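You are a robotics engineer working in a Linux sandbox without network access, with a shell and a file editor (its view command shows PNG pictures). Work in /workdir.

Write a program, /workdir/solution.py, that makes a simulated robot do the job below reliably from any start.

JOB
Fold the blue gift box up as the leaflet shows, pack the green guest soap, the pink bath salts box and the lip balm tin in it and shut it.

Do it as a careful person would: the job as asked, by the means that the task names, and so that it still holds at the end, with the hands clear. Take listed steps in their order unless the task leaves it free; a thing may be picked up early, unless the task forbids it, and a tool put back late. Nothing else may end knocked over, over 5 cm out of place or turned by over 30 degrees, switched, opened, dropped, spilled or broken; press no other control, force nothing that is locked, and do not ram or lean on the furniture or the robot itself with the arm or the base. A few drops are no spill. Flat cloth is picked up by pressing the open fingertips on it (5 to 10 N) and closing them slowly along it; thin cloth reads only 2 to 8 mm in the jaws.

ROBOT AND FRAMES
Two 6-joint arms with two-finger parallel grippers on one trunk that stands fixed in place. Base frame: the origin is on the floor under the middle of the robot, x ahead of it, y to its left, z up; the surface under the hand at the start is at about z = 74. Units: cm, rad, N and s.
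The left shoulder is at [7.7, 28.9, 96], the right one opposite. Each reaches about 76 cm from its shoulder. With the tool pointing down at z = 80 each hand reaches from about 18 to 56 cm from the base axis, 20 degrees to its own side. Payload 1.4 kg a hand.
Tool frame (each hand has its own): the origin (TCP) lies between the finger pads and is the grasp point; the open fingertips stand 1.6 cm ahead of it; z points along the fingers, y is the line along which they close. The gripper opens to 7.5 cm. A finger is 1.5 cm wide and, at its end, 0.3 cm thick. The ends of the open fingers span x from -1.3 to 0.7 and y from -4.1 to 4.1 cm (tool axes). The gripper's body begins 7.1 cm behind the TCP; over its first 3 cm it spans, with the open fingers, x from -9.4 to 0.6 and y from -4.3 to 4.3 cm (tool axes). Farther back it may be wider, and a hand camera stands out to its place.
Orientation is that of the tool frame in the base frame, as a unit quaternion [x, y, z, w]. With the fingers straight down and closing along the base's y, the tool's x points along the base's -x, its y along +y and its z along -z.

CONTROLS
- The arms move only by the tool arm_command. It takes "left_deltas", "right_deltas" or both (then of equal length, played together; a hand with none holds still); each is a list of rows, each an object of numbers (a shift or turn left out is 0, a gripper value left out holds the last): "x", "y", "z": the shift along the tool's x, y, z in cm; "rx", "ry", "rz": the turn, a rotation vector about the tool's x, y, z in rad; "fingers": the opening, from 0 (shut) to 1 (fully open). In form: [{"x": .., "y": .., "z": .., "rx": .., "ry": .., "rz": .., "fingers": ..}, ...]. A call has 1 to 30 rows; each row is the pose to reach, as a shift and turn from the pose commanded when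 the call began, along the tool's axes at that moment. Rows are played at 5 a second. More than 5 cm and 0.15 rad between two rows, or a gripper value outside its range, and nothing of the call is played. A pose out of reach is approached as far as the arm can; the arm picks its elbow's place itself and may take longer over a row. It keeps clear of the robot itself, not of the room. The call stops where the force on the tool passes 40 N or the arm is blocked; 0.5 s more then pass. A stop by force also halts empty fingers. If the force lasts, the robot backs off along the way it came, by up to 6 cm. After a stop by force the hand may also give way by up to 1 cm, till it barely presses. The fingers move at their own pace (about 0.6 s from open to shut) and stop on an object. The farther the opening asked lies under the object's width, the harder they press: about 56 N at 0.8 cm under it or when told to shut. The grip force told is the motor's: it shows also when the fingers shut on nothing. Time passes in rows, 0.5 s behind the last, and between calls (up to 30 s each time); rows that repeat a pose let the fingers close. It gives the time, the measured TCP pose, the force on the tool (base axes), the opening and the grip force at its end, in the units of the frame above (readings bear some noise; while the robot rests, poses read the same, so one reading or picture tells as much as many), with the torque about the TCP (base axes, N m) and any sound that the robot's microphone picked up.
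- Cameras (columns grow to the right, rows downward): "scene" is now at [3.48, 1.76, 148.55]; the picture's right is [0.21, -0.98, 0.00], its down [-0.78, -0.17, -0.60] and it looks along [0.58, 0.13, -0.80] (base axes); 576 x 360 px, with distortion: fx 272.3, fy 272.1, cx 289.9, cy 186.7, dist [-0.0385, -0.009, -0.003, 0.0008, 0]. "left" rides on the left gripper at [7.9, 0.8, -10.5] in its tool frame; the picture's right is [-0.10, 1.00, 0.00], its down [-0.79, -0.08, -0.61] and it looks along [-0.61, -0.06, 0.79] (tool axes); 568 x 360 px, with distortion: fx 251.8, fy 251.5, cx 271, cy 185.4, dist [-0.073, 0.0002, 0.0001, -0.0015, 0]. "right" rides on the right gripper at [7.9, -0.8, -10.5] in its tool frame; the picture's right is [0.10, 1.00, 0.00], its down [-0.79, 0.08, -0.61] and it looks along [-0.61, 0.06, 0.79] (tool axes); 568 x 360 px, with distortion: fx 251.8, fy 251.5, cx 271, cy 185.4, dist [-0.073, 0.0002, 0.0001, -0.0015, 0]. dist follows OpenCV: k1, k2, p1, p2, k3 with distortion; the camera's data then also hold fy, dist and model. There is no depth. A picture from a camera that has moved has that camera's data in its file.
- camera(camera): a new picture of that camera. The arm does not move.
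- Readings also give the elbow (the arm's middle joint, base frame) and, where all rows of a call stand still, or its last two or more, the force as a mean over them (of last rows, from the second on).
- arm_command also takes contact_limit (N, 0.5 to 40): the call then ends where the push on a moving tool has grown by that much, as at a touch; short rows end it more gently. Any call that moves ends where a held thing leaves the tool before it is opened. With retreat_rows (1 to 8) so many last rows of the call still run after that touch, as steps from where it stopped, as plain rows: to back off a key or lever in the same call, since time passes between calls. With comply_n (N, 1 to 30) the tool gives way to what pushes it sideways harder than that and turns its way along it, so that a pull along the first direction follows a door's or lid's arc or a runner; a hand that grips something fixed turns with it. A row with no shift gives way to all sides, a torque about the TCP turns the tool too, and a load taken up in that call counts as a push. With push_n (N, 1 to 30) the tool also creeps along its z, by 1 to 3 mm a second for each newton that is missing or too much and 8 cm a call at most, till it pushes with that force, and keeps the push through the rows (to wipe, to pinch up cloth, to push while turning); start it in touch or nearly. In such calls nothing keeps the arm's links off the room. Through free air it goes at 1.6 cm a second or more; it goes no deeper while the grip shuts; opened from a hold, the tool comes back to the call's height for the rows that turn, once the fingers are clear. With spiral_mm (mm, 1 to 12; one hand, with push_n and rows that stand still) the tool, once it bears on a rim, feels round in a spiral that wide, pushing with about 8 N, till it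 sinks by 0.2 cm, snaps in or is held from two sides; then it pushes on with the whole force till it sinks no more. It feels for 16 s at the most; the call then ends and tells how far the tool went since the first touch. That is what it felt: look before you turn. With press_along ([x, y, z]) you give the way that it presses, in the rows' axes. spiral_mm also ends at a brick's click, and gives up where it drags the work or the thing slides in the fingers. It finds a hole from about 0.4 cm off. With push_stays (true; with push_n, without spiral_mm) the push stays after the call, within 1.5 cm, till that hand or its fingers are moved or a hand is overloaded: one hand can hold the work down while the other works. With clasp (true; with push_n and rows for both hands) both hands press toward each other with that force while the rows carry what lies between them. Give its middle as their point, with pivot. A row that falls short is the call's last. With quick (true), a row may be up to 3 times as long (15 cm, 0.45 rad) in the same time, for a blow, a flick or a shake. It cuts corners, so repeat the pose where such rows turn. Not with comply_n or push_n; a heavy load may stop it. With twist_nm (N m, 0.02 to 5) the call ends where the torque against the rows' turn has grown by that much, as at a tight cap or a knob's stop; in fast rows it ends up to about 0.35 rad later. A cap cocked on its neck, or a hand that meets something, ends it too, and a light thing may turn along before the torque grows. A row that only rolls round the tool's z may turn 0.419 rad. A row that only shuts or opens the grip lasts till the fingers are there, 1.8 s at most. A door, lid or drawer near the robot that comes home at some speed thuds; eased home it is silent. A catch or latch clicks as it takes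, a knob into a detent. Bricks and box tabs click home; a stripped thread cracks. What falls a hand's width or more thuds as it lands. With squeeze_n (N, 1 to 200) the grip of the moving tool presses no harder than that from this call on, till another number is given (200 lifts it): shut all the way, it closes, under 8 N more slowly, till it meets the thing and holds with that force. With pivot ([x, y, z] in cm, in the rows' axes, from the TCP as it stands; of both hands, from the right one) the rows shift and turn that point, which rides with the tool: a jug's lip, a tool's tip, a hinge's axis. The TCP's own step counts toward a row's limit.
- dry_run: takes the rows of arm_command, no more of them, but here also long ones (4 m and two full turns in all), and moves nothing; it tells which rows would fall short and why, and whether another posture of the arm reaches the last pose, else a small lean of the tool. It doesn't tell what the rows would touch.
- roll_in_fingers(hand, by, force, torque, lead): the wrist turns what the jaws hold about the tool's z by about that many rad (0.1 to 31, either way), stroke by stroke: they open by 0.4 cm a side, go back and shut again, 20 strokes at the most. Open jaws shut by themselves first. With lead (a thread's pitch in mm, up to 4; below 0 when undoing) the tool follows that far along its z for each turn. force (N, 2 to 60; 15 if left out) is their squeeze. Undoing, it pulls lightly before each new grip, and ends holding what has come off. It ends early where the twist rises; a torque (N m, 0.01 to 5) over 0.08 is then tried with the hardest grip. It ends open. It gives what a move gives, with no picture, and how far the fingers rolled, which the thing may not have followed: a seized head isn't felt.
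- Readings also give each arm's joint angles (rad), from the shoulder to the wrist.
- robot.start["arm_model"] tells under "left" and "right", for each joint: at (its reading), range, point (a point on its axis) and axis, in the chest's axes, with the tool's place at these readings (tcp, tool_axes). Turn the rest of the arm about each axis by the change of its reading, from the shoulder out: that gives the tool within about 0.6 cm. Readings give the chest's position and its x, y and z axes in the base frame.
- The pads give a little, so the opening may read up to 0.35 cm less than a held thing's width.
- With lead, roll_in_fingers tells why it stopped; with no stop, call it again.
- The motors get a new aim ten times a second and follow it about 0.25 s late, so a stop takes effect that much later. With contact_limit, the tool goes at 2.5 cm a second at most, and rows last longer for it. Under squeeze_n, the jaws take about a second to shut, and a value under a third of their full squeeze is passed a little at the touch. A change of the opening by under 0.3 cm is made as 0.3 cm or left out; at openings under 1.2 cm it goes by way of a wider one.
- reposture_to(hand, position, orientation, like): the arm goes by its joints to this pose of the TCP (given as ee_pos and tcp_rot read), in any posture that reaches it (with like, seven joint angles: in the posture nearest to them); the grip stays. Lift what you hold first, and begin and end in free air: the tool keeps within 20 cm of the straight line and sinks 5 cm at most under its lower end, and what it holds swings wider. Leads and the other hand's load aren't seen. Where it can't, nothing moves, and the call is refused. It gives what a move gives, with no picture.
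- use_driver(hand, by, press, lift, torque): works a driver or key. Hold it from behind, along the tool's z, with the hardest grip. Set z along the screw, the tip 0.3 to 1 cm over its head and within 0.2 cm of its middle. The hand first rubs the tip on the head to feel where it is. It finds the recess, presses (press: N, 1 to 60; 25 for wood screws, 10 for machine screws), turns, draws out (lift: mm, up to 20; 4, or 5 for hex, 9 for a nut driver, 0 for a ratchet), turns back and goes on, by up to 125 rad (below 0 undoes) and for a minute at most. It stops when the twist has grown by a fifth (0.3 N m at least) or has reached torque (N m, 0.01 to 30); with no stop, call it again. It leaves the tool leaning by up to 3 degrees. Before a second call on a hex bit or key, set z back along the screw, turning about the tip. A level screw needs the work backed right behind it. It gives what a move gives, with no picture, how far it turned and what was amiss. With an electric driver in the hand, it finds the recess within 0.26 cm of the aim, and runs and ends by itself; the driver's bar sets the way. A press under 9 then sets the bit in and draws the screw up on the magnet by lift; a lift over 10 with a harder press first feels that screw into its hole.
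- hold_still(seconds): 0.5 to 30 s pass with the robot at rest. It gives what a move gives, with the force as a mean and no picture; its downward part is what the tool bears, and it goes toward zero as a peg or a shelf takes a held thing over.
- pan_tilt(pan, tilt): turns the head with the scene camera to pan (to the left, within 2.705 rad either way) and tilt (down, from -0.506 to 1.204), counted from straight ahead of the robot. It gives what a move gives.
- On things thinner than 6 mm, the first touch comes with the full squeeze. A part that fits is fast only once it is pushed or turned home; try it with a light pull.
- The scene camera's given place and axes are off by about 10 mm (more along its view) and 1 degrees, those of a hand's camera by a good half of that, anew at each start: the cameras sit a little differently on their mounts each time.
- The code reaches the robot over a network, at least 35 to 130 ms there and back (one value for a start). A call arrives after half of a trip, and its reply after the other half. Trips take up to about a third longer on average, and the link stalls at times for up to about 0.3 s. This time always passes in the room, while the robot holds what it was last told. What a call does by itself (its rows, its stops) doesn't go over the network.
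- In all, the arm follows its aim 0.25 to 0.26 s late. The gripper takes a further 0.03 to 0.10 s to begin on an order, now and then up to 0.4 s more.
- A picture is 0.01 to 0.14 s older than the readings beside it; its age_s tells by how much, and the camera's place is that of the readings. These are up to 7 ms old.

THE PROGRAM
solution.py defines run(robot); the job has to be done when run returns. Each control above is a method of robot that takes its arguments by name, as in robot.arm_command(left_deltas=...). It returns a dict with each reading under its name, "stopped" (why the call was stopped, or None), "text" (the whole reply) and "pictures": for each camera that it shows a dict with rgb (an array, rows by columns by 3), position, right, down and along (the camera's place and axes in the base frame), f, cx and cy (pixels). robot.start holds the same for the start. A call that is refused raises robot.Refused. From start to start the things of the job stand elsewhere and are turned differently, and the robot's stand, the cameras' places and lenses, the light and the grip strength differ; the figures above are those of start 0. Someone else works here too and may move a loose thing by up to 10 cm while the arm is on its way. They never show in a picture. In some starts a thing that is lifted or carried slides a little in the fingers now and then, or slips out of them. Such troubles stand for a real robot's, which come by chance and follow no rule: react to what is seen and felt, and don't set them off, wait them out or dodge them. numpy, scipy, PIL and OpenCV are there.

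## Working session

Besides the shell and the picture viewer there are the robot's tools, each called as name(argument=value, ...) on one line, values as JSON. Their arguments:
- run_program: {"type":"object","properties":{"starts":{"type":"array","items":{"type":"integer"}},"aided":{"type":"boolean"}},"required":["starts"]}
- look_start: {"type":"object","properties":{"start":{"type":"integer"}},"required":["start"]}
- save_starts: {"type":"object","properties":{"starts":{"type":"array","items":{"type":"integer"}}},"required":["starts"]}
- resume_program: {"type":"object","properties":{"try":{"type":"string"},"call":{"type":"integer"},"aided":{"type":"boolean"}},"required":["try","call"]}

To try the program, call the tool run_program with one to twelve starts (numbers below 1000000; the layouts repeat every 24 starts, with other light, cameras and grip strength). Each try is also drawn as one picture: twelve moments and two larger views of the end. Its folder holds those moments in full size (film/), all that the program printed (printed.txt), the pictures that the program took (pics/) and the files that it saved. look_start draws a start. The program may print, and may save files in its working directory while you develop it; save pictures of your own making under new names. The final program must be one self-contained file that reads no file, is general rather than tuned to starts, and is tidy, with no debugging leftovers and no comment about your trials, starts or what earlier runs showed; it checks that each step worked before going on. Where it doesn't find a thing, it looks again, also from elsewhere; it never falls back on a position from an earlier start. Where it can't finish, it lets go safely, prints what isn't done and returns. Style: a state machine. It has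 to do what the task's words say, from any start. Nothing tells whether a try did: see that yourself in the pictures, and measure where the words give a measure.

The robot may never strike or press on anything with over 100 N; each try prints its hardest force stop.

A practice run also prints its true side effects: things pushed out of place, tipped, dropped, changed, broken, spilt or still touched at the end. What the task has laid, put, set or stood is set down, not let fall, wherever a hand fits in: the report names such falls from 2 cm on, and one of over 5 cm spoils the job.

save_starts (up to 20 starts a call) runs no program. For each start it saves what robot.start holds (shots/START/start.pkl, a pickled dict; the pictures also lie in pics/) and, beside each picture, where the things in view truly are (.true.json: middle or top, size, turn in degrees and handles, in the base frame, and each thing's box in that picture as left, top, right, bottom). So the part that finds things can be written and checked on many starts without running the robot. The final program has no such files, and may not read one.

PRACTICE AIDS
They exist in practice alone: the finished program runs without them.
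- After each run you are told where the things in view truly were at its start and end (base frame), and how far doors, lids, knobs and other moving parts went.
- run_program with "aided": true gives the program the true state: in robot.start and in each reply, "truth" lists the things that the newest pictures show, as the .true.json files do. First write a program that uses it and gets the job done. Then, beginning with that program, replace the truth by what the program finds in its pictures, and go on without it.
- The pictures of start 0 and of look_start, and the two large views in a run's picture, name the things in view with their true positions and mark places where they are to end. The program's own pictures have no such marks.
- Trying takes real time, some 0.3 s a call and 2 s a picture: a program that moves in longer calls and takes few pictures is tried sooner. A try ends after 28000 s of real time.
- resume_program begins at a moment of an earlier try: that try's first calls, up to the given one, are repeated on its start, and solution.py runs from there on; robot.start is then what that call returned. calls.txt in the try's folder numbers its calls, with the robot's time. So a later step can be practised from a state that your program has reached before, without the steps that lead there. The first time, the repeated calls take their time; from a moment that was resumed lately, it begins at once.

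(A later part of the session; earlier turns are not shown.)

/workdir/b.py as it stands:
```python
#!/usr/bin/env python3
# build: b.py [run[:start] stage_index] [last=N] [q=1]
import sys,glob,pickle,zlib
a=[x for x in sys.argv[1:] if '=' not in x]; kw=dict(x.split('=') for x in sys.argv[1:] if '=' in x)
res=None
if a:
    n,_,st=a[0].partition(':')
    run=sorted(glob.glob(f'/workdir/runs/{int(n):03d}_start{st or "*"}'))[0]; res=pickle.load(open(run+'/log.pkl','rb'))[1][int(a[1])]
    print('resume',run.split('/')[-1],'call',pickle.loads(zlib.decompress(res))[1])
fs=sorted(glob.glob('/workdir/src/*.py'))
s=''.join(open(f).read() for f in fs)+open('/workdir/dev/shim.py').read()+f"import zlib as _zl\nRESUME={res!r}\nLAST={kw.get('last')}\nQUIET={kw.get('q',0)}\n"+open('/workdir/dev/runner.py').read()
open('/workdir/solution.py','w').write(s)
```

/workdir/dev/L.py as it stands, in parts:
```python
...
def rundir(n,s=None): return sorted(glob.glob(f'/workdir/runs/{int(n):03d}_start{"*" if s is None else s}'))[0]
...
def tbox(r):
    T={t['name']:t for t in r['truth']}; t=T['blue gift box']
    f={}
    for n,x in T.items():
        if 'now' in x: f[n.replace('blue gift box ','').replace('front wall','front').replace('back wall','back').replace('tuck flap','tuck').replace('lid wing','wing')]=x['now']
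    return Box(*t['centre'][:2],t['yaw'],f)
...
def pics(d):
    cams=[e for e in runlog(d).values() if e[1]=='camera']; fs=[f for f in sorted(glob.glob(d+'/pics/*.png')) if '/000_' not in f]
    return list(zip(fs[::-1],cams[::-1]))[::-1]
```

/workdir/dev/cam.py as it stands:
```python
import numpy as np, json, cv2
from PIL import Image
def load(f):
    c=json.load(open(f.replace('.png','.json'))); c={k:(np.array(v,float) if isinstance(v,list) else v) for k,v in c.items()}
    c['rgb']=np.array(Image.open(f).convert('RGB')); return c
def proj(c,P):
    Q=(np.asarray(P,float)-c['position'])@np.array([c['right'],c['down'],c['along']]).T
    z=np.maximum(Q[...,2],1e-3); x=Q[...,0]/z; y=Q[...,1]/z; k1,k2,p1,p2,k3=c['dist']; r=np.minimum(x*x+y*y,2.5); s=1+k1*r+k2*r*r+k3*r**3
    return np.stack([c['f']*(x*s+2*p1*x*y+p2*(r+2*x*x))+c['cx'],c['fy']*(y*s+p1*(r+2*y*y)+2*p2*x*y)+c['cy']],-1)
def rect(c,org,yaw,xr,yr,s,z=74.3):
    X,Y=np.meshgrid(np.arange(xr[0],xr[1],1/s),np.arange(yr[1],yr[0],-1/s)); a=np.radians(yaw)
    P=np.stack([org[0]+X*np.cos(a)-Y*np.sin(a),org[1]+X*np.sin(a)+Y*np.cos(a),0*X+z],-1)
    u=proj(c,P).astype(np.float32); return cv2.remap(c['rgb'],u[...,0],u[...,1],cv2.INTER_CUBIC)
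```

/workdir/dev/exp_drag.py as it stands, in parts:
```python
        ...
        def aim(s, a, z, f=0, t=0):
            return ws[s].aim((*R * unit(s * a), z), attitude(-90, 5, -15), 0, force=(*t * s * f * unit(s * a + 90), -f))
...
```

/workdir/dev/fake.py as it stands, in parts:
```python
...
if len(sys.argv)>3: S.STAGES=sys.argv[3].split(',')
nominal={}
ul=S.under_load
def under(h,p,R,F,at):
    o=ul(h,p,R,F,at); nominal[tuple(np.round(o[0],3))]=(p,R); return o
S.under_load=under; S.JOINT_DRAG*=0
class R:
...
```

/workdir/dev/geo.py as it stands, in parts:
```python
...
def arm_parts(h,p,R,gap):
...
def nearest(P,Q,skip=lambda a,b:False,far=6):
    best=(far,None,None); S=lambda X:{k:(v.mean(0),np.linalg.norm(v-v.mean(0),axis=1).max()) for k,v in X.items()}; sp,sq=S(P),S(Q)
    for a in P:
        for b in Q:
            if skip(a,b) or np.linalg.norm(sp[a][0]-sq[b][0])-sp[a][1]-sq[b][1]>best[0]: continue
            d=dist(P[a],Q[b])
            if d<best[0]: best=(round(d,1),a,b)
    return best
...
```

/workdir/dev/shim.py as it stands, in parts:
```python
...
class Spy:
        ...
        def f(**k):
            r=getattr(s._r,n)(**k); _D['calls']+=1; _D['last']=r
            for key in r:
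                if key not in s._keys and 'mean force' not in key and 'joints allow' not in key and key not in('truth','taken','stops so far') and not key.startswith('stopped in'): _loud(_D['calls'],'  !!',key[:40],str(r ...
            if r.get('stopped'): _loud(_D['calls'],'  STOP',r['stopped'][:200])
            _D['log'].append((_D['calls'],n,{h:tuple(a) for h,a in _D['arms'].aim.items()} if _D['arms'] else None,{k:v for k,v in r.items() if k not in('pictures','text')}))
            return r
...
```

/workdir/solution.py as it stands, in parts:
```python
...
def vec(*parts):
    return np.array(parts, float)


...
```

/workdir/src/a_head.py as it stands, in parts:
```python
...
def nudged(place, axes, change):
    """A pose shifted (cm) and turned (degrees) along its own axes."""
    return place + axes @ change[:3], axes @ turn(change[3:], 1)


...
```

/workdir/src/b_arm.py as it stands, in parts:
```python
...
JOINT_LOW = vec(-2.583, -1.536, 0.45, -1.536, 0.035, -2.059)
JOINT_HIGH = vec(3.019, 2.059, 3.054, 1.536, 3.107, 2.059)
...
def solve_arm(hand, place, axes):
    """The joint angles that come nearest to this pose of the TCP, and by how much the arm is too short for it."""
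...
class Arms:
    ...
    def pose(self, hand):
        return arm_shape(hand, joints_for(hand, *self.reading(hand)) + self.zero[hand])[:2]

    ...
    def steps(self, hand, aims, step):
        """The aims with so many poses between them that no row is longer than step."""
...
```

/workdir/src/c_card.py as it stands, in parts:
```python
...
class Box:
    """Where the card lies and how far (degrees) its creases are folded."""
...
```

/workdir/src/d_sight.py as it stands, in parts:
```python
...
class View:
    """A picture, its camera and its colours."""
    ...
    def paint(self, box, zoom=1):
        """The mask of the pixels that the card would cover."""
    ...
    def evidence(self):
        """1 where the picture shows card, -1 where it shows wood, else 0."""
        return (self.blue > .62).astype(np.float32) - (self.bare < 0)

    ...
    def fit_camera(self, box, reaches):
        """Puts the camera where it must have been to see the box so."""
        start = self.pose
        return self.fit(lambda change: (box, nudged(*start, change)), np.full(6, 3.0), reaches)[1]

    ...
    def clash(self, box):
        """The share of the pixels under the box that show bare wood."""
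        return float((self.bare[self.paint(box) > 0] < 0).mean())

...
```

View /workdir/start0/pics/000_scene.png

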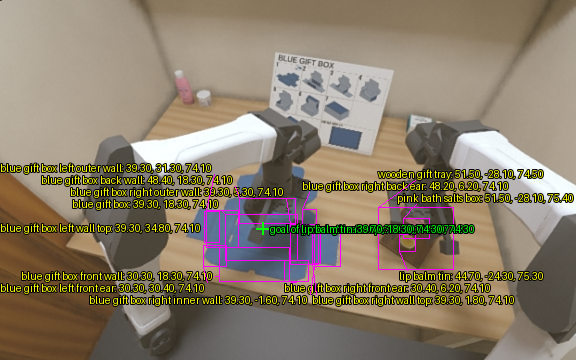

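```bash
cd /workdir && cat > dev/reach.py <<'EOF'
"""reach per stage for stations, with an ideal robot"""
import sys,traceback
exec(open('/workdir/dev/L.py').read())
import geo
def check(*a): pass
extra={}
def note(*a):
    if a[0]=='  extra nod': extra[cur]=extra.get(cur,'')+f'{a[1][0]}+{a[2]}'
class R:
    def __getattr__(s,n): return lambda **k: s.start
def line():
    return '/'.join(f'{f.name}:{f.lineno}' for f in traceback.extract_stack()[:-2] if '/src/' in f.filename and f.name not in('go',))
def test(x,y,yaw,first=3,last=None,near=False):
    global cur
    r=R(); r.start={'stopped':None}; extra.clear()
    for h,s in(('left',1),('right',-1)): r.start.update({h+'_ee_pos':PARKED[h].place,h+'_tcp_rot':Rotation.from_matrix(PARKED[h].axes).as_quat(),h+'_finger_gap':.5,h+'_wrist_force':[0,0,0]})
    job=Job(r); A=job.arms; out={}; close={}; job.box=Box(x,y,yaw); job.see=job.see_fold=lambda *a,**k:None; job.room=np.full(GRID.shape[:2],9.); job.edge=x-10
    def move(paths,step=4,**o):
        for h,aims in paths.items():
            rows=A.steps(h,aims,4); L=line()
            for i,a in enumerate(rows):
                q,lack=solve_arm(h,a.place,a.axes); j=np.minimum(q-JOINT_LOW,JOINT_HIGH-q); j[2]=min(JOINT_HIGH[2]-q[2],-lack/10); m=j.min()
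                if m<out.get((cur,L),(0,))[0]: out[cur,L]=(round(m,2),h[0],j.argmin()+1,f'{i}/{len(rows)}')
                if near and (i%3==0 or i==len(rows)-1):
                    o='left' if h=='right' else 'right'; d=geo.nearest(geo.arm_parts(h,*a),geo.arm_parts(o,*A.aim[o]),far=2)
                    if d[0]<close.get((cur,L),(2,))[0]: close[cur,L]=(*d,h[0],f'{i}/{len(rows)}')
            A.aim[h]=aims[-1]; r.start[h+'_ee_pos']=aims[-1].place; r.start[h+'_tcp_rot']=Rotation.from_matrix(aims[-1].axes).as_quat()
    A.move=move
    for name,*args in job.STATES[first:last]:
        cur=name+''.join({1:'R',-1:'L'}.get(a,str(a)) for a in args); getattr(job,name)(*args)
    print('==',x,y,yaw,*(f'{k}:{v}' for k,v in extra.items()))
    for k,v in list(out.items())+list(close.items()): print('  ',*k,*v)
if __name__=='__main__':
    for x,y in eval(sys.argv[1]): test(x,y,-90,near=len(sys.argv)>2)
EOF
python3 dev/reach.py "((37,10),(39,21),(42,10))" near
```

```text
== 37 10 -90
   back_earR back_ear:144/lift_edge:106 -0.0 r 3 16/17
   back_earR back_ear:144/lift_edge:111 -0.27 r 3 1/5
   back_earL back_ear:144/lift_edge:97 1.3 fin-1 j6 l 3/4
   back_earL back_ear:144/lift_edge:106 0.0 fin-1 j6 l 0/17
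   back_earL back_ear:144/lift_edge:111 0.0 tip-1 j6 l 0/5
   back_earR back_ear:144/lift_edge:97 0.0 fin1 body r 3/5
   back_earR back_ear:144/lift_edge:106 0.0 tip1 root1 r 0/17
   back_earR back_ear:144/lift_edge:111 0.0 fin1 motor r 0/5
   back_earR back_ear:145/fold_over:124 1.3 tip1 body r 0/7
== 39 21 -90
   back_earR back_ear:144/lift_edge:97 -0.0 r 3 4/5
   back_earR back_ear:144/lift_edge:106 -0.01 r 3 0/16
   back_earR back_ear:144/lift_edge:111 -0.48 r 3 2/5
   back_earR back_ear:145/fold_over:124 -0.18 r 3 0/5
   inner_wallR inner_wall:210/lift_edge:106 -0.01 r 3 1/23
   inner_wallR inner_wall:210/lift_edge:111 -0.1 r 3 1/4
   side_wallR side_wall:267 -0.0 r 3 8/9
   side_wallR side_wall:269 -0.0 r 3 2/5
   back_earL back_ear:144/lift_edge:97 1.2 root-1 j6 l 2/3
   back_earL back_ear:144/lift_edge:106 0.0 tip-1 j6 l 0/16
   back_earL back_ear:144/lift_edge:111 0.0 tip-1 j6 l 0/5
   back_earR back_ear:144/lift_edge:106 1.8 tip1 body r 0/16
   inner_wallR inner_wall:210/lift_edge:106 1.2 tip1 body r 3/23
== 42 10 -90
   back_earR back_ear:144/lift_edge:97 -0.0 r 3 4/5
   back_earR back_ear:144/lift_edge:106 -0.0 r 3 15/16
   back_earR back_ear:144/lift_edge:111 -0.41 r 3 1/4
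   back_earR back_ear:145/fold_over:124 -0.06 r 3 0/7
   back_wall back_wall:231 -0.11 l 3 4/5
   back_wall back_wall:233 -0.07 l 3 0/2
   back_wall back_wall:234 -0.02 l 3 0/2
   back_earL back_ear:144/lift_edge:97 0.2 fin-1 j6 l 3/4
   back_earL back_ear:144/lift_edge:106 0.0 fin-1 j6 l 0/17
   back_earL back_ear:144/lift_edge:111 0.0 tip-1 j6 l 0/5
   back_earR back_ear:144/lift_edge:97 0.0 tip1 body r 3/5
   back_earR back_ear:144/lift_edge:106 0.0 tip1 body r 0/16
   back_earR back_ear:144/lift_edge:111 0.0 fin1 motor r 0/4
   back_earR back_ear:145/fold_over:124 1.7 tip1 body r 0/7
```

```bash
cd /workdir && python3 - <<'EOF'
s=open('dev/reach.py').read()
s=s.replace("class R:","""nominal={}
_ul=under_load
def under_load(h,p,R,F,at):
    o=_ul(h,p,R,F,at); nominal[tuple(np.round(o[0],4))]=(p,R); return o
class R:""")
s=s.replace("r.start[h+'_ee_pos']=aims[-1].place; r.start[h+'_tcp_rot']=Rotation.from_matrix(aims[-1].axes).as_quat()","p,X=nominal.get(tuple(np.round(aims[-1].place,4)),aims[-1][:2]); r.start[h+'_ee_pos']=p; r.start[h+'_tcp_rot']=Rotation.from_matrix(X).as_quat(); r.start[h+'_finger_gap']=max(.25,aims[-1].gap)")
s=s.replace("geo.arm_parts(o,*A.aim[o])","geo.arm_parts(o,*A.pose(o),A.aim[o].gap)")
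open('dev/reach.py','w').write(s)
EOF
python3 dev/reach.py "((37,10),(39,21),(42,10),(35,8))" near; grep -n "extra" src/f_fold.py
```

```text
== 37 10 -90
   tip_floor tip_floor:168 1.6 body j6 l 12/13
   side_wallR side_wall:267 1.3 j6 j6 r 8/9
== 39 21 -90
   side_wallR side_wall:267 -0.0 r 3 8/9
   side_wallR side_wall:269 -0.0 r 3 2/5
   tip_floor tip_floor:168 1.8 body j6 l 13/14
   tip_floor tip_floor:171/rise:52 0.6 j6 j5 r 6/7
   tip_floor tip_floor:172 0.8 j5 j6 l 0/6
== 42 10 -90
   back_wall back_wall:231 -0.11 l 3 4/5
   back_wall back_wall:233 -0.07 l 3 0/2
   back_wall back_wall:234 -0.02 l 3 0/2
   tip_floor tip_floor:168 1.6 body j6 l 13/14
== 35 8 -90
   tip_floor tip_floor:168 1.6 body j6 l 12/13
   side_wallR side_wall:267 1.2 j6 j6 r 8/9
   side_wallL side_wall:267 1.8 j6 j6 l 8/9
31:        for extra in range(most + 1):
32:            nodded = axes @ turn(EY, -extra)
35:        if extra: note('  extra nod', self.hand, extra)
```

```bash
cd /workdir && ./b.py && python3 -c "import solution"
```

```text
(no output)
```

run_program(starts=[0], aided=true)

```text
start 0: the program ran to its end; ended at 601 s after 266 calls; force stops 0; side effects: none; picture: runs/062_start0/film.png
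truly, at the start (base frame, cm): blue gift box middle [39.3, 18.3, 74.1], turned -90.0 degrees; green guest soap middle [58.3, -31.9, 75.4], turned -119.0 degrees; blue gift box inside top [39.7, 18.3, 74.3], turned -90.0 degrees; pink bath salts box middle [51.5, -28.1, 75.4], turned -119.0 degrees; lip balm tin middle [44.7, -24.3, 75.3], turned -119.0 degrees; blue gift box right front ear middle [30.4, 6.2, 74.1], turned to -0.0 degrees (shut 90.0, open 0.0); blue gift box front wall middle [30.3, 18.3, 74.1], turned to 0.0 degrees (shut 90.0, open 0.0); blue gift box right outer wall middle [39.3, 5.3, 74.1], turned to -0.0 degrees (shut 90.0, open 0.0); blue gift box right wall top middle [39.3, 1.8, 74.1], turned to 0.0 degrees (shut 90.0, open 0.0); blue gift box right inner wall middle [39.3, -1.6, 74.1], turned to 0.0 degrees (shut 90.0, open 0.0); blue gift box right back ear middle [48.2, 6.2, 74.1], turned to 0.0 degrees (shut 90.0, open 0.0); blue gift box back wall middle [48.4, 18.3, 74.1], turned to -0.0 degrees (shut 90.0, open 0.0); wooden gift tray middle [51.5, -28.1, 74.5], turned -119.0 degrees; blue gift box left front ear middle [30.3, 30.4, 74.1], turned to -0.0 degrees (shut 90.0, open 0.0); blue gift box left outer wall middle [39.3, 31.3, 74.1], turned to -0.0 degrees (shut 90.0, open 0.0); blue gift box left wall top middle [39.3, 34.8, 74.1], turned to 0.0 degrees (shut 90.0, open 0.0)
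truly, at the end (base frame, cm): blue gift box middle [38.1, 10.8, 74.1], turned -89.0 degrees; green guest soap middle [58.3, -31.9, 75.4], turned -119.0 degrees; blue gift box inside top [38.5, 10.8, 74.3], turned -89.0 degrees; pink bath salts box middle [51.5, -28.1, 75.4], turned -119.0 degrees; lip balm tin middle [44.7, -24.3, 75.3], turned -119.0 degrees; blue gift box left lid wing middle [44.1, 22.0, 86.3], turned to -0.8 degrees (shut 90.0, open 0.0); blue gift box left wall top middle [37.9, 20.3, 80.5], turned to 86.5 degrees (shut 90.0, open 0.0); blue gift box left front ear middle [34.5, 20.2, 77.2], turned to 89.5 degrees (shut 90.0, open 0.0); blue gift box left outer wall middle [37.9, 20.6, 77.3], turned to 89.6 degrees (shut 90.0, open 0.0); blue gift box left inner wall middle [37.9, 19.9, 77.4], turned to 92.8 degrees (shut 90.0, open 0.0); blue gift box left back ear middle [41.2, 20.4, 77.2], turned to 89.5 degrees (shut 90.0, open 0.0); blue gift box tuck flap middle [44.7, 11.0, 94.7], turned to -0.0 degrees (shut 90.0, open 0.0); wooden gift tray middle [51.5, -28.1, 74.5], turned -119.0 degrees; blue gift box front wall middle [32.2, 10.6, 77.3], turned to 88.8 degrees (shut 90.0, open 0.0); blue gift box lid middle [44.4, 11.0, 86.2], turned to -0.9 degrees (shut 90.0, open 0.0); blue gift box right lid wing middle [44.7, -0.1, 86.3], turned to -1.2 degrees (shut 90.0, open 0.0)
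truly, parts that move: blue gift box right front ear turns from 90 (shut) to 0 (open) degrees: -0 at the start, -27.9 to 140.8 on the way, 89.5 at the end; blue gift box front wall turns from 90 (shut) to 0 (open) degrees: 0 at the start, 0 to 147 on the way, 88.8 at the end; blue gift box right outer wall turns from 90 (shut) to 0 (open) degrees: -0 at the start, -0 to 90.5 on the way, 89.6 at the end; blue gift box right wall top turns from 90 (shut) to 0 (open) degrees: 0 at the start, -0.2 to 155.1 on the way, 87.4 at the end; blue gift box right inner wall turns from 90 (shut) to 0 (open) degrees: 0 at the start, -1.3 to 108.7 on the way, 92 at the end; blue gift box right back ear turns from 90 (shut) to 0 (open) degrees: 0 at the start, 0 to 157.2 on the way, 89.5 at the end; blue gift box back wall turns from 90 (shut) to 0 (open) degrees: -0 at the start, -0.3 to 92.3 on the way, 88.8 at the end; blue gift box left front ear turns from 90 (shut) to 0 (open) degrees: -0 at the start, -27.9 to 140.2 on the way, 89.5 at the end
 Lin=15 Ltop=46 
115 swept 167.12 3.76 Lin=11 Ltop=157 Lfe=103 
119 seen 241 0.0 err(-0.7 -0.4 -0.3) Lin=3 Ltop=94 Lfe=83 
119 fold left inner wall 60  
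## 8 change_hands call 119
## 9 back_ear 1 call 121
124 holding left [-5.3   1.83 -0.15] Lbe=88 
125 seen 247 0.0 err(-0.7 -0.4 -0.2)  
130 edge 0 -0.21 [-0.4   0.03]  
131 carried -0.01 43.82 Rbe=45 
137 swept 157.25 4.06 Rbe=157 
141 seen 251 0.0 err(-0.7 -0.4 -0.1) Rbe=94 
141 fold right back ear 96  
## 10 front_ear 1 call 141
144 ear pinched 0.2 Rfe=34 front=83 
146 ear held 0.2 Rfe=141 
152 seen 256 0.0 err(-0.7 -0.4 0.0) front=88 Rfe=84 
## 11 inner_wall 1 call 152
157 edge 0 -0.22 [-0.22 -0.04]  
158 carried 0.11 59.59 Rin=16 Rtop=43 
164 swept 165.88 4.02 Rin=10 Rtop=155 Rfe=101 
168 seen 181 0.01 err(-0.6 -0.0 -0.6) Rin=4 Rtop=93 Rfe=84 
168 fold right inner wall 56  
## 12 back_wall call 168
173 holding right [-4.55 -2.58 -0.28]  
174 seen 181 0.01 err(-0.7 -0.3 -0.4)  
178 pinched 0.2 Lbe=91 
179 raised back=57 
185 pinched 0.2 back=28 
186 raised back=86 
192 pinched 0.2 back=41 
193 raised back=92 
198 seen 141 0.01 err(-0.1 0.2 -3.1) back=87 
## 13 side_wall 1 call 198
201 hook pinched 0.22 Rin=2 Rtop=95 
202 outer up Rin=-1 Rtop=79 Rout=40 
209 swept 84.58 4.71 Rtop=84 Rout=90 Rfe=92 Rin=2 
210 creased Rout=51 Rfe=84 
213 wall [10.01 -0.29  5.2 ] Rtop=90 Rin=4 Rout=90 Rfe=91 
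214 press 23 [10.12 -0.31  4.39] 5.52  
215 press 12 [10.1  -0.41  3.87] 4.88 Rtop=95 Rin=16 
216 press 0 [10.11 -0.42  3.18] 3.96 Rin=37 Rtop=99 
217 press 0 [10.11 -0.35  1.95] 3.04 Rin=55 
218 pinch 0.84 [10.22 -0.22  2.07] Rin=109 Rtop=71 Rbe=90 
219   !! heard click, click
222 seen 157 0.0 err(-0.5 -0.3 -0.8) Rtop=85 
## 14 clamp_side call 222
228 seen 214 0.0 err(-0.6 -0.3 -0.6) Rin=94 
231 clamped 0.86  
233 seen 145 0.01 err(-0.8 -0.5 -1.2)  (37.9, 11.0, -91.0, 0)
## 15 side_wall -1 call 233
236 hook pinched 0.2 Lin=1 Ltop=96 
237 outer up Lin=-2 Ltop=78 Lout=42 
244 swept 86.77 4.86 Ltop=84 Rtop=88 Lout=90 Lfe=90 Lin=1 
245 creased Lout=50 Lfe=85 
248 wall [ 9.89 -0.71  4.87] Ltop=96 Lin=3 Lout=90 Lfe=90 
249 press 23 [ 9.94 -0.53  4.34] 5.52  
250 press 12 [ 9.91 -0.67  3.66] 4.96 Ltop=100 Lin=13 
251 press 0 [10.01 -0.59  2.74] 3.88 Lin=40 
252 press 0 [ 9.97 -0.46  1.16] 3.04 Lin=58 
253 pinch 0.86 [10.24 -0.41  1.39] Lin=110 Ltop=70 
254   !! heard click, click
257 seen 123 0.0 err(-0.3 -0.4 -0.9) Ltop=86 Lin=93 
## 16 place_box call 257
266 seen 229 0.0 err(-0.4 -0.2 0.1)  (38.1, 10.8, -89.0, 0)
ALL DONE
```

```bash
cd /workdir && ./b.py q=1
```

```text
(no output)
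```

run_program(starts=[1,15,17,2], aided=true)

```text
start 1: the program ran to its end; ended at 80 s after 41 calls; force stops 0; side effects: none; picture: runs/063_start1/film.png
truly, at the start (base frame, cm): blue gift box middle [42.7, 20.6, 74.1], turned -27.0 degrees; green guest soap middle [36.6, -16.6, 75.4], turned 37.0 degrees; blue gift box inside top [42.8, 21.0, 74.3], turned -27.0 degrees; pink bath salts box middle [41.3, -22.8, 75.4], turned 37.0 degrees; lip balm tin middle [46.1, -29.1, 75.3], turned 37.0 degrees; blue gift box left front ear middle [27.8, 18.1, 74.1], turned to -0.0 degrees (shut 90.0, open 0.0); blue gift box front wall middle [38.6, 12.5, 74.1], turned to 0.0 degrees (shut 90.0, open 0.0); blue gift box left outer wall middle [31.0, 26.4, 74.1], turned to -0.0 degrees (shut 90.0, open 0.0); wooden gift tray middle [41.3, -22.8, 74.5], turned 37.0 degrees; blue gift box left wall top middle [27.9, 28.0, 74.1], turned to -0.0 degrees (shut 90.0, open 0.0); blue gift box left inner wall middle [24.9, 29.5, 74.1], turned to 0.0 degrees (shut 90.0, open 0.0); blue gift box right front ear middle [49.5, 7.2, 74.1], turned to -0.0 degrees (shut 90.0, open 0.0); blue gift box left back ear middle [35.8, 34.0, 74.1], turned to 0.0 degrees (shut 90.0, open 0.0); blue gift box back wall middle [46.7, 28.7, 74.1], turned to -0.0 degrees (shut 90.0, open 0.0); blue gift box right outer wall middle [54.3, 14.8, 74.1], turned to -0.0 degrees (shut 90.0, open 0.0); blue gift box right wall top middle [57.4, 13.2, 74.1], turned to 0.0 degrees (shut 90.0, open 0.0)
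truly, at the end (base frame, cm): blue gift box middle [33.2, 14.6, 74.2], turned -87.0 degrees; green guest soap middle [35.7, -17.3, 75.4], turned 40.0 degrees; blue gift box inside top [33.6, 14.6, 74.3], turned -87.0 degrees; pink bath salts box middle [40.7, -23.3, 75.4], turned 41.0 degrees; lip balm tin middle [45.7, -29.2, 75.3], turned 41.0 degrees; blue gift box left inner wall middle [32.2, 34.5, 74.2], turned to 0.0 degrees (shut 90.0, open 0.0); blue gift box left wall top middle [32.3, 31.0, 74.2], turned to -0.0 degrees (shut 90.0, open 0.0); blue gift box left front ear middle [23.7, 26.2, 74.2], turned to 0.2 degrees (shut 90.0, open 0.0); blue gift box left outer wall middle [32.5, 27.6, 74.2], turned to 0.0 degrees (shut 90.0, open 0.0); wooden gift tray middle [40.7, -23.3, 74.5], turned 41.0 degrees; blue gift box left back ear middle [41.5, 27.1, 74.1], turned to 0.0 degrees (shut 90.0, open 0.0); blue gift box front wall middle [24.2, 14.1, 74.2], turned to 0.2 degrees (shut 90.0, open 0.0); blue gift box left lid wing middle [50.6, 26.5, 74.2], turned to 0.3 degrees (shut 90.0, open 0.0); blue gift box right inner wall middle [34.2, -5.3, 74.2], turned to 0.3 degrees (shut 90.0, open 0.0); blue gift box back wall middle [42.2, 15.0, 74.2], turned to 0.0 degrees (shut 90.0, open 0.0); blue gift box right wall top middle [34.0, -1.9, 74.2], turned to -0.3 degrees (shut 90.0, open 0.0)
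truly, parts that move: blue gift box left front ear turns from 90 (shut) to 0 (open) degrees: -0 at the start, -0 to 0.2 on the way, 0.2 at the end; blue gift box front wall turns from 90 (shut) to 0 (open) degrees: 0 at the start, 0 to 0.2 on the way, 0.2 at the end; blue gift box left outer wall turns from 90 (shut) to 0 (open) degrees: -0 at the start, -0 to 0.1 on the way, 0 at the end; blue gift box left wall top turns from 90 (shut) to 0 (open) degrees: -0 at the start, -0 to -0 on the way, -0 at the end; blue gift box left inner wall turns from 90 (shut) to 0 (open) degrees: 0 at the start, 0 to 0 on the way, 0 at the end; blue gift box right front ear turns from 90 (shut) to 0 (open) degrees: -0 at the start, -0 to -0 on the way, 0 at the end; blue gift box left back ear turns from 90 (shut) to 0 (open) degrees: 0 at the start, 0 to 0.3 on the way, 0 at the end; blue gift box back wall turns from 90 (shut) to 0 (open) degrees: -0 at the start, -0.1 to -0 on the way, 0 at the end
FAILED 2 calibrate_arms the right camera did not make out the blank

start 15: the program ran to its end; ended at 175 s after 90 calls; force stops 0; side effects: none; picture: runs/063_start15/film.png
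truly, at the start (base frame, cm): blue gift box middle [52.9, 13.4, 74.1], turned 108.0 degrees; green guest soap middle [48.5, -14.8, 75.4], turned 4.0 degrees; blue gift box inside top [52.5, 13.3, 74.3], turned 108.0 degrees; pink bath salts box middle [49.0, -22.6, 75.4], turned 4.0 degrees; lip balm tin middle [49.6, -30.4, 75.3], turned 4.0 degrees; blue gift box tuck flap middle [27.7, 5.1, 74.1], turned to -0.0 degrees (shut 90.0, open 0.0); blue gift box lid middle [35.8, 7.8, 74.1], turned to -0.0 degrees (shut 90.0, open 0.0); blue gift box right lid wing middle [32.3, 18.2, 74.1], turned to 0.0 degrees (shut 90.0, open 0.0); blue gift box left lid wing middle [39.3, -2.7, 74.1], turned to 0.0 degrees (shut 90.0, open 0.0); blue gift box back wall middle [44.3, 10.6, 74.1], turned to -0.0 degrees (shut 90.0, open 0.0); blue gift box right back ear middle [40.6, 22.1, 74.1], turned to 0.0 degrees (shut 90.0, open 0.0); blue gift box left back ear middle [48.2, -0.9, 74.1], turned to 0.0 degrees (shut 90.0, open 0.0); wooden gift tray middle [49.0, -22.6, 74.5], turned 4.0 degrees; blue gift box right outer wall middle [48.8, 25.8, 74.1], turned to -0.0 degrees (shut 90.0, open 0.0); blue gift box left outer wall middle [57.0, 1.1, 74.1], turned to -0.0 degrees (shut 90.0, open 0.0); blue gift box right wall top middle [47.7, 29.1, 74.1], turned to 0.0 degrees (shut 90.0, open 0.0)
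truly, at the end (base frame, cm): blue gift box middle [36.6, 13.2, 74.2], turned -92.0 degrees; green guest soap middle [48.5, -14.8, 75.4], turned 4.0 degrees; blue gift box inside top [37.0, 13.2, 74.3], turned -92.0 degrees; pink bath salts box middle [49.0, -22.6, 75.4], turned 4.0 degrees; lip balm tin middle [49.6, -30.4, 75.3], turned 4.0 degrees; blue gift box left inner wall middle [37.2, 33.1, 74.2], turned to 0.1 degrees (shut 90.0, open 0.0); blue gift box left front ear middle [28.0, 25.5, 74.2], turned to 0.2 degrees (shut 90.0, open 0.0); blue gift box left wall top middle [37.1, 29.7, 74.2], turned to 0.6 degrees (shut 90.0, open 0.0); blue gift box left outer wall middle [37.0, 26.2, 74.1], turned to -0.0 degrees (shut 90.0, open 0.0); blue gift box left back ear middle [45.9, 25.0, 74.2], turned to 0.5 degrees (shut 90.0, open 0.0); blue gift box front wall middle [27.6, 13.4, 74.2], turned to 0.1 degrees (shut 90.0, open 0.0); wooden gift tray middle [49.0, -22.6, 74.5], turned 4.0 degrees; blue gift box right inner wall middle [36.0, -6.7, 74.2], turned to -0.0 degrees (shut 90.0, open 0.0); blue gift box right wall top middle [36.1, -3.3, 74.2], turned to 0.3 degrees (shut 90.0, open 0.0); blue gift box back wall middle [45.7, 12.9, 74.2], turned to 0.0 degrees (shut 90.0, open 0.0); blue gift box left lid wing middle [54.9, 23.7, 74.2], turned to 0.5 degrees (shut 90.0, open 0.0)
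truly, parts that move: blue gift box tuck flap turns from 90 (shut) to 0 (open) degrees: -0 at the start, -0 to 0.4 on the way, 0.4 at the end; blue gift box lid turns from 90 (shut) to 0 (open) degrees: -0 at the start, -0 to -0 on the way, -0 at the end; blue gift box right lid wing turns from 90 (shut) to 0 (open) degrees: 0 at the start, 0 to 0.6 on the way, 0.1 at the end; blue gift box left lid wing turns from 90 (shut) to 0 (open) degrees: 0 at the start, 0 to 0.5 on the way, 0.5 at the end; blue gift box back wall turns from 90 (shut) to 0 (open) degrees: -0 at the start, -0.1 to -0 on the way, 0 at the end; blue gift box right back ear turns from 90 (shut) to 0 (open) degrees: 0 at the start, 0 to 0.4 on the way, 0 at the end; blue gift box left back ear turns from 90 (shut) to 0 (open) degrees: 0 at the start, 0 to 0.5 on the way, 0.5 at the end; blue gift box right outer wall turns from 90 (shut) to 0 (open) degrees: -0 at the start, -0.1 to -0 on the way, -0 at the end
FAILED 2 calibrate_arms the left camera did not make out the blank

start 17: the program ran to its end; ended at 79 s after 46 calls; force stops 0; side effects: none; picture: runs/063_start17/film.png
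truly, at the start (base frame, cm): blue gift box middle [48.8, 25.1, 74.1], turned -100.0 degrees; green guest soap middle [72.2, -23.3, 75.4], turned -111.0 degrees; blue gift box inside top [49.2, 25.1, 74.3], turned -100.0 degrees; pink bath salts box middle [64.9, -20.4, 75.4], turned -111.0 degrees; lip balm tin middle [57.6, -17.6, 75.3], turned -111.0 degrees; blue gift box right front ear middle [38.0, 14.7, 74.1], turned to -0.0 degrees (shut 90.0, open 0.0); blue gift box front wall middle [39.9, 26.7, 74.1], turned to 0.0 degrees (shut 90.0, open 0.0); blue gift box right outer wall middle [46.6, 12.3, 74.1], turned to -0.0 degrees (shut 90.0, open 0.0); blue gift box right wall top middle [46.0, 8.9, 74.1], turned to 0.0 degrees (shut 90.0, open 0.0); blue gift box right inner wall middle [45.4, 5.5, 74.1], turned to 0.0 degrees (shut 90.0, open 0.0); blue gift box right back ear middle [55.6, 11.7, 74.1], turned to 0.0 degrees (shut 90.0, open 0.0); blue gift box left front ear middle [42.1, 38.6, 74.1], turned to -0.0 degrees (shut 90.0, open 0.0); blue gift box back wall middle [57.8, 23.6, 74.1], turned to -0.0 degrees (shut 90.0, open 0.0); blue gift box left outer wall middle [51.0, 37.9, 74.1], turned to -0.0 degrees (shut 90.0, open 0.0); wooden gift tray middle [64.9, -20.4, 74.5], turned -111.0 degrees; blue gift box left wall top middle [51.6, 41.4, 74.1], turned to 0.0 degrees (shut 90.0, open 0.0)
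truly, at the end (base frame, cm): blue gift box middle [40.1, 9.7, 74.2], turned -91.0 degrees; green guest soap middle [72.2, -23.3, 75.4], turned -111.0 degrees; blue gift box inside top [40.5, 9.7, 74.3], turned -91.0 degrees; pink bath salts box middle [64.9, -20.4, 75.4], turned -111.0 degrees; lip balm tin middle [57.6, -17.6, 75.3], turned -111.0 degrees; blue gift box left front ear middle [31.4, 22.0, 74.2], turned to 0.2 degrees (shut 90.0, open 0.0); blue gift box left inner wall middle [40.4, 29.7, 74.2], turned to 0.0 degrees (shut 90.0, open 0.0); blue gift box left wall top middle [40.4, 26.2, 74.2], turned to 0.6 degrees (shut 90.0, open 0.0); blue gift box left outer wall middle [40.3, 22.7, 74.1], turned to -0.0 degrees (shut 90.0, open 0.0); blue gift box right inner wall middle [39.8, -10.2, 74.2], turned to 0.0 degrees (shut 90.0, open 0.0); blue gift box front wall middle [31.1, 9.9, 74.2], turned to 0.1 degrees (shut 90.0, open 0.0); blue gift box left back ear middle [49.2, 21.7, 74.2], turned to 0.3 degrees (shut 90.0, open 0.0); blue gift box right wall top middle [39.8, -6.7, 74.2], turned to 0.5 degrees (shut 90.0, open 0.0); blue gift box right front ear middle [31.0, -2.2, 74.2], turned to 0.2 degrees (shut 90.0, open 0.0); blue gift box right outer wall middle [39.9, -3.3, 74.1], turned to -0.0 degrees (shut 90.0, open 0.0)
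truly, parts that move: blue gift box right front ear turns from 90 (shut) to 0 (open) degrees: -0 at the start, -0 to 0.2 on the way, 0.2 at the end; blue gift box front wall turns from 90 (shut) to 0 (open) degrees: 0 at the start, 0 to 0.2 on the way, 0.1 at the end; blue gift box right outer wall turns from 90 (shut) to 0 (open) degrees: -0 at the start, -0.1 to -0 on the way, -0 at the end; blue gift box right wall top turns from 90 (shut) to 0 (open) degrees: 0 at the start, 0 to 0.5 on the way, 0.5 at the end; blue gift box right inner wall turns from 90 (shut) to 0 (open) degrees: 0 at the start, 0 to 0 on the way, 0 at the end; blue gift box right back ear turns from 90 (shut) to 0 (open) degrees: 0 at the start, -0.1 to 0 on the way, 0 at the end; blue gift box left front ear turns from 90 (shut) to 0 (open) degrees: -0 at the start, -0 to 0.2 on the way, 0.2 at the end; blue gift box back wall turns from 90 (shut) to 0 (open) degrees: -0 at the start, -0 to -0 on the way, 0 at the end
FAILED 2 calibrate_arms the left camera did not make out the blank

start 2: the program ran to its end; ended at 57 s after 30 calls; force stops 0; side effects: none; picture: runs/063_start2/film.png
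truly, at the start (base frame, cm): blue gift box middle [45.6, 24.0, 74.1], turned -96.0 degrees; green guest soap middle [37.9, -20.6, 75.4], turned 137.0 degrees; blue gift box inside top [46.0, 24.0, 74.3], turned -96.0 degrees; pink bath salts box middle [43.2, -14.9, 75.4], turned 137.0 degrees; lip balm tin middle [48.5, -9.2, 75.3], turned 137.0 degrees; blue gift box right front ear middle [35.5, 12.8, 74.1], turned to -0.0 degrees (shut 90.0, open 0.0); blue gift box front wall middle [36.6, 24.9, 74.1], turned to 0.0 degrees (shut 90.0, open 0.0); blue gift box right outer wall middle [44.3, 11.1, 74.1], turned to -0.0 degrees (shut 90.0, open 0.0); blue gift box right wall top middle [44.0, 7.6, 74.1], turned to 0.0 degrees (shut 90.0, open 0.0); blue gift box right inner wall middle [43.7, 4.2, 74.1], turned to 0.0 degrees (shut 90.0, open 0.0); wooden gift tray middle [43.2, -14.9, 74.5], turned 137.0 degrees; blue gift box right back ear middle [53.3, 11.1, 74.1], turned to 0.0 degrees (shut 90.0, open 0.0); blue gift box left front ear middle [37.9, 37.0, 74.1], turned to -0.0 degrees (shut 90.0, open 0.0); blue gift box back wall middle [54.6, 23.2, 74.1], turned to -0.0 degrees (shut 90.0, open 0.0); blue gift box left outer wall middle [46.9, 37.0, 74.1], turned to -0.0 degrees (shut 90.0, open 0.0); blue gift box left wall top middle [47.2, 40.4, 74.1], turned to 0.0 degrees (shut 90.0, open 0.0)
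truly, at the end (base frame, cm): blue gift box middle [37.1, 18.4, 74.2], turned -89.0 degrees; green guest soap middle [37.9, -20.6, 75.4], turned 137.0 degrees; blue gift box inside top [37.5, 18.4, 74.3], turned -89.0 degrees; pink bath salts box middle [43.2, -14.9, 75.4], turned 137.0 degrees; lip balm tin middle [48.5, -9.2, 75.3], turned 137.0 degrees; blue gift box left front ear middle [28.1, 30.4, 74.2], turned to 0.2 degrees (shut 90.0, open 0.0); blue gift box left inner wall middle [37.0, 38.3, 74.2], turned to 0.1 degrees (shut 90.0, open 0.0); blue gift box left wall top middle [37.0, 34.8, 74.2], turned to 0.1 degrees (shut 90.0, open 0.0); blue gift box left outer wall middle [37.0, 31.4, 74.1], turned to -0.0 degrees (shut 90.0, open 0.0); blue gift box front wall middle [28.1, 18.3, 74.2], turned to 0.2 degrees (shut 90.0, open 0.0); blue gift box left back ear middle [45.9, 30.6, 74.2], turned to 0.1 degrees (shut 90.0, open 0.0); wooden gift tray middle [43.2, -14.9, 74.5], turned 137.0 degrees; blue gift box back wall middle [46.2, 18.4, 74.2], turned to 0.0 degrees (shut 90.0, open 0.0); blue gift box left lid wing middle [55.0, 29.6, 74.2], turned to 0.1 degrees (shut 90.0, open 0.0); blue gift box right front ear middle [28.3, 6.2, 74.2], turned to 0.2 degrees (shut 90.0, open 0.0); blue gift box right inner wall middle [37.3, -1.6, 74.2], turned to -0.0 degrees (shut 90.0, open 0.0)
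truly, parts that move: blue gift box right front ear turns from 90 (shut) to 0 (open) degrees: -0 at the start, -0 to 0.2 on the way, 0.2 at the end; blue gift box front wall turns from 90 (shut) to 0 (open) degrees: 0 at the start, 0 to 0.2 on the way, 0.2 at the end; blue gift box right outer wall turns from 90 (shut) to 0 (open) degrees: -0 at the start, -0.1 to -0 on the way, -0 at the end; blue gift box right wall top turns from 90 (shut) to 0 (open) degrees: 0 at the start, 0 to 0.9 on the way, 0.9 at the end; blue gift box right inner wall turns from 90 (shut) to 0 (open) degrees: 0 at the start, 0 to 0 on the way, -0 at the end; blue gift box right back ear turns from 90 (shut) to 0 (open) degrees: 0 at the start, 0 to 0.2 on the way, 0.2 at the end; blue gift box left front ear turns from 90 (shut) to 0 (open) degrees: -0 at the start, -0 to 0.2 on the way, 0.2 at the end; blue gift box back wall turns from 90 (shut) to 0 (open) degrees: -0 at the start, -0 to -0 on the way, 0 at the end
FAILED 2 calibrate_arms the right camera did not make out the blank
```

```bash
cd /workdir && cat runs/063_start1/notes.txt | cut -c1-150; cat > /tmp/c1.py <<'EOF'
exec(open('/workdir/dev/L.py').read())
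for d in [rundir(62)]+[rundir(63,s) for s in (1,15,17,2)]:
    print(d)
    for f,e in pics(d):
        if 'scene' in f: tb=tbox(e[3]) if any(t['name']=='blue gift box' for t in e[3]['truth']) else tb; continue
        v=View(load(f)); b=Box(tb.x,tb.y,tb.yaw)
        scores = cv2.matchTemplate(np.pad(v.evidence(), 60), v.paint(b).astype(np.float32), cv2.TM_CCORR)
        across, down = np.degrees((vec(*cv2.minMaxLoc(scores)[3]) - 60) / v.focal)
        v.pose = nudged(*v.pose, vec(0, 0, 0, down, -across, 0))
        h=v.fit_camera(b,(20,10,5,2)); print('  ',f[-13:],round(across,1),round(down,1),h,round(v.clash(b),3),(v.pose[0]-v.given[0]).round(1),end=';')
    print()
EOF
python3 /tmp/c1.py
```

```text
## 0 survey call 0
5 seen 288 0.0 err(2.0 -0.6 -0.5)  (42.7, 20.6, -27.0, 0)
## 1 place_blank call 5
5 station 24.0 35.0 14.0  
5   extra nod right 20  
5 slide [-3.73 -6.54] -36.0  
12 seen 295 0.0 err(1.8 -0.6 -1.2)  (37.7, 14.1, -58.0, 0)
12   extra nod right 2  
12 slide [-3.69 -2.59] -30.81  
19 seen 225 0.0 err(1.9 -0.5 -1.5)  (34.5, 14.0, -78.0, 0)
19 slide [-1.28 -0.6 ] -10.51  
26 seen 256 0.0 err(1.9 -0.7 -0.8)  (33.2, 14.6, -87.0, 0)
## 2 calibrate_arms call 26
40 looks right 3  
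FAILED 2 calibrate_arms the right camera did not make out the blank
/workdir/runs/062_start0
   017_right.png 5.2 -2.3 219 0.007 [ 0.1 -1.5 -1. ];   020_right.png 5.5 0.9 272 0.01 [ 0.4 -1.7 -0.7];   022_right.png 2.7 -0.2 281 0.002 [ 1.  -1.4  0.1];   025_right.png 3.9 3.2 241 0.022 [ 1.2 -1.6  0.2];   027_right.png 1.4 -0.5 253 0.077 [ 1.4 -0.7 -0.3];   030_right.png -0.5 1.6 284 0.003 [ 1.8 -0.3  0.1];   032_right.png -1.6 0.9 255 0.107 [ 1. -0.  0.];   /037_left.png -1.8 -0.9 185 0.006 [ 1.5  0.7 -0.7];   /039_left.png -2.5 -0.7 222 0.011 [ 1.3 -0.3 -0.2];   /042_left.png -3.0 -1.4 234 0.004 [ 1.3 -0.4 -0.7];   /044_left.png -0.7 0.7 229 0.125 [ 0.8 -0.7 -0.4];   /047_left.png 1.1 0.5 248 0.116 [-0.2 -1.1 -0. ];   /050_left.png 1.8 0.9 248 0.026 [-0.4 -0.6 -0.8];
/workdir/runs/063_start1
   036_right.png 1.6 -3.6 197 0.005 [ 0.8 -0.8 -1.2];   039_right.png 4.6 -0.7 251 0.008 [ 0.8 -1.  -0.8];   041_right.png 2.7 -0.2 244 0.003 [ 0.9 -0.5 -0.3];   043_right.png 3.0 3.2 236 0.04 [ 1.1 -0.9 -0.3];   046_right.png -1.1 0.9 241 0.127 [ 0.6 -0.3 -0.2];   049_right.png -4.3 1.1 240 0.167 [ 0.5 -0.3 -0.4];
/workdir/runs/063_start15
   079_right.png -1.1 2.1 222 0.004 [-0.8  1.3  0.3];   081_right.png -3.2 2.7 243 0.004 [-1.3  1.2 -0.2];   084_right.png -2.0 -0.2 208 0.0 [-1.4  0.9 -0.7];   086_right.png -3.6 -1.1 237 0.003 [-1.4  0.9 -1. ];   088_right.png 1.4 0.0 268 0.048 [-1.5 -0.3 -0.7];   091_right.png 2.3 -0.5 250 0.082 [-1.1 -0.8 -0.3];   /096_left.png -3.4 0.2 202 0.005 [-0.9  0.6  0.2];   /098_left.png -1.8 2.3 262 0.006 [-0.7  1.  -0. ];   /100_left.png -2.3 0.5 243 0.004 [-0.1  1.3  0.7];   /102_left.png -0.5 1.8 247 0.071 [-0.1  1.5  0. ];   /105_left.png -2.7 -0.5 273 0.062 [ 1.1  1.  -0.6];   /107_left.png -0.7 1.1 225 0.051 [1.  1.2 0.3];
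/workdir/runs/063_start17
   027_right.png 2.7 -1.4 200 0.012 [ 0.1 -0.5 -0.1];   030_right.png 2.0 0.9 236 0.011 [-0.2 -0.6  0. ];   032_right.png 1.4 0.0 230 0.009 [ 0.2 -0.2  0.4];   034_right.png 0.7 2.1 238 0.009 [-0.2 -0.7  0. ];   037_right.png -1.1 0.5 250 0.101 [-0.2 -0.8  0.2];   039_right.png -3.2 0.5 227 0.145 [-0.2 -1.1 -0.2];   /044_left.png -3.9 0.0 193 0.008 [ 0.8 -0.2 -1.2];   /046_left.png -4.8 1.1 241 0.01 [ 0.5 -0.4 -0.8];   /049_left.png -4.8 0.9 224 0.011 [ 0.3 -0.1 -0.8];   /051_left.png -2.5 3.0 236 0.043 [ 0.3 -0.  -0.8];   /054_left.png -0.2 3.4 224 0.03 [-0.3  0.  -0.5];
/workdir/runs/063_start2
   026_right.png -0.2 1.6 209 0.009 [-0.7  0.  -0.7];   029_right.png -2.0 3.0 247 0.008 [-0.7  0.  -0.9];   031_right.png -1.4 -0.2 237 0.005 [-0.4 -0.1 -1.2];   034_right.png 1.6 0.2 234 0.1 [-0.4  0.1 -0.4];
```

```bash
cd /workdir && ./m.py 63:1 3 0.7 right 2>&1 | tail -2; cat m.py | head -30
```

```text
                                          ~~~^^^^^^^^^^^^^
ValueError: invalid literal for int() with base 10: '63:1'
#!/usr/bin/env python3
# montage: m.py run cols scale names...  (names: numbers or 'all'); hand pictures are turned upright
import sys,glob,os
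from PIL import Image,ImageDraw
run=sorted(glob.glob(f'/workdir/runs/{int(sys.argv[1]):03d}_*'))[0]; cols=int(sys.argv[2]); sc=float(sys.argv[3])
fs=[f for f in sorted(glob.glob(run+'/pics/*.png')) if not os.path.basename(f).startswith('000')]
a=sys.argv[4:]
crop=None
for x in a:
    if x.startswith('crop='): crop=tuple(map(int,x[5:].split(',')))
a=[x for x in a if not x.startswith('crop=')]
if a and a[0] in('scene','left','right'): fs=[f for f in fs if a[0] in os.path.basename(f)]; a=a[1:]
if a and ':' in a[0]: fs=eval('fs['+a[0]+']')
elif a: fs=[fs[int(x)] for x in a]
w,h=(576,360) if not crop else (crop[2]-crop[0],crop[3]-crop[1])
w,h=int(w*sc),int(h*sc)
M=Image.new('RGB',(w*cols,h*((len(fs)+cols-1)//cols)))
for i,f in enumerate(fs):
    im=Image.open(f).convert('RGB')
    if 'scene' not in f: im=im.rotate(180)
    if crop: im=im.crop(crop)
    im=im.resize((int(im.width*sc),int(im.height*sc)),Image.BICUBIC); ImageDraw.Draw(im).text((3,3),os.path.basename(f)[:-4],fill='red')
    M.paste(im,(w*(i%cols),h*(i//cols)))
M.save('/tmp/m.png'); print(len(fs),M.size)
```

```bash
cd /workdir && sed -i "s|^run=.*; cols=|_n,_,_s=sys.argv[1].partition(':'); run=sorted(glob.glob(f'/workdir/runs/{int(_n):03d}_start{_s or \"*\"}'))[0]; cols=|" m.py && ./m.py 63:1 3 0.7 right
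```

```text
6 (1209, 502)
```

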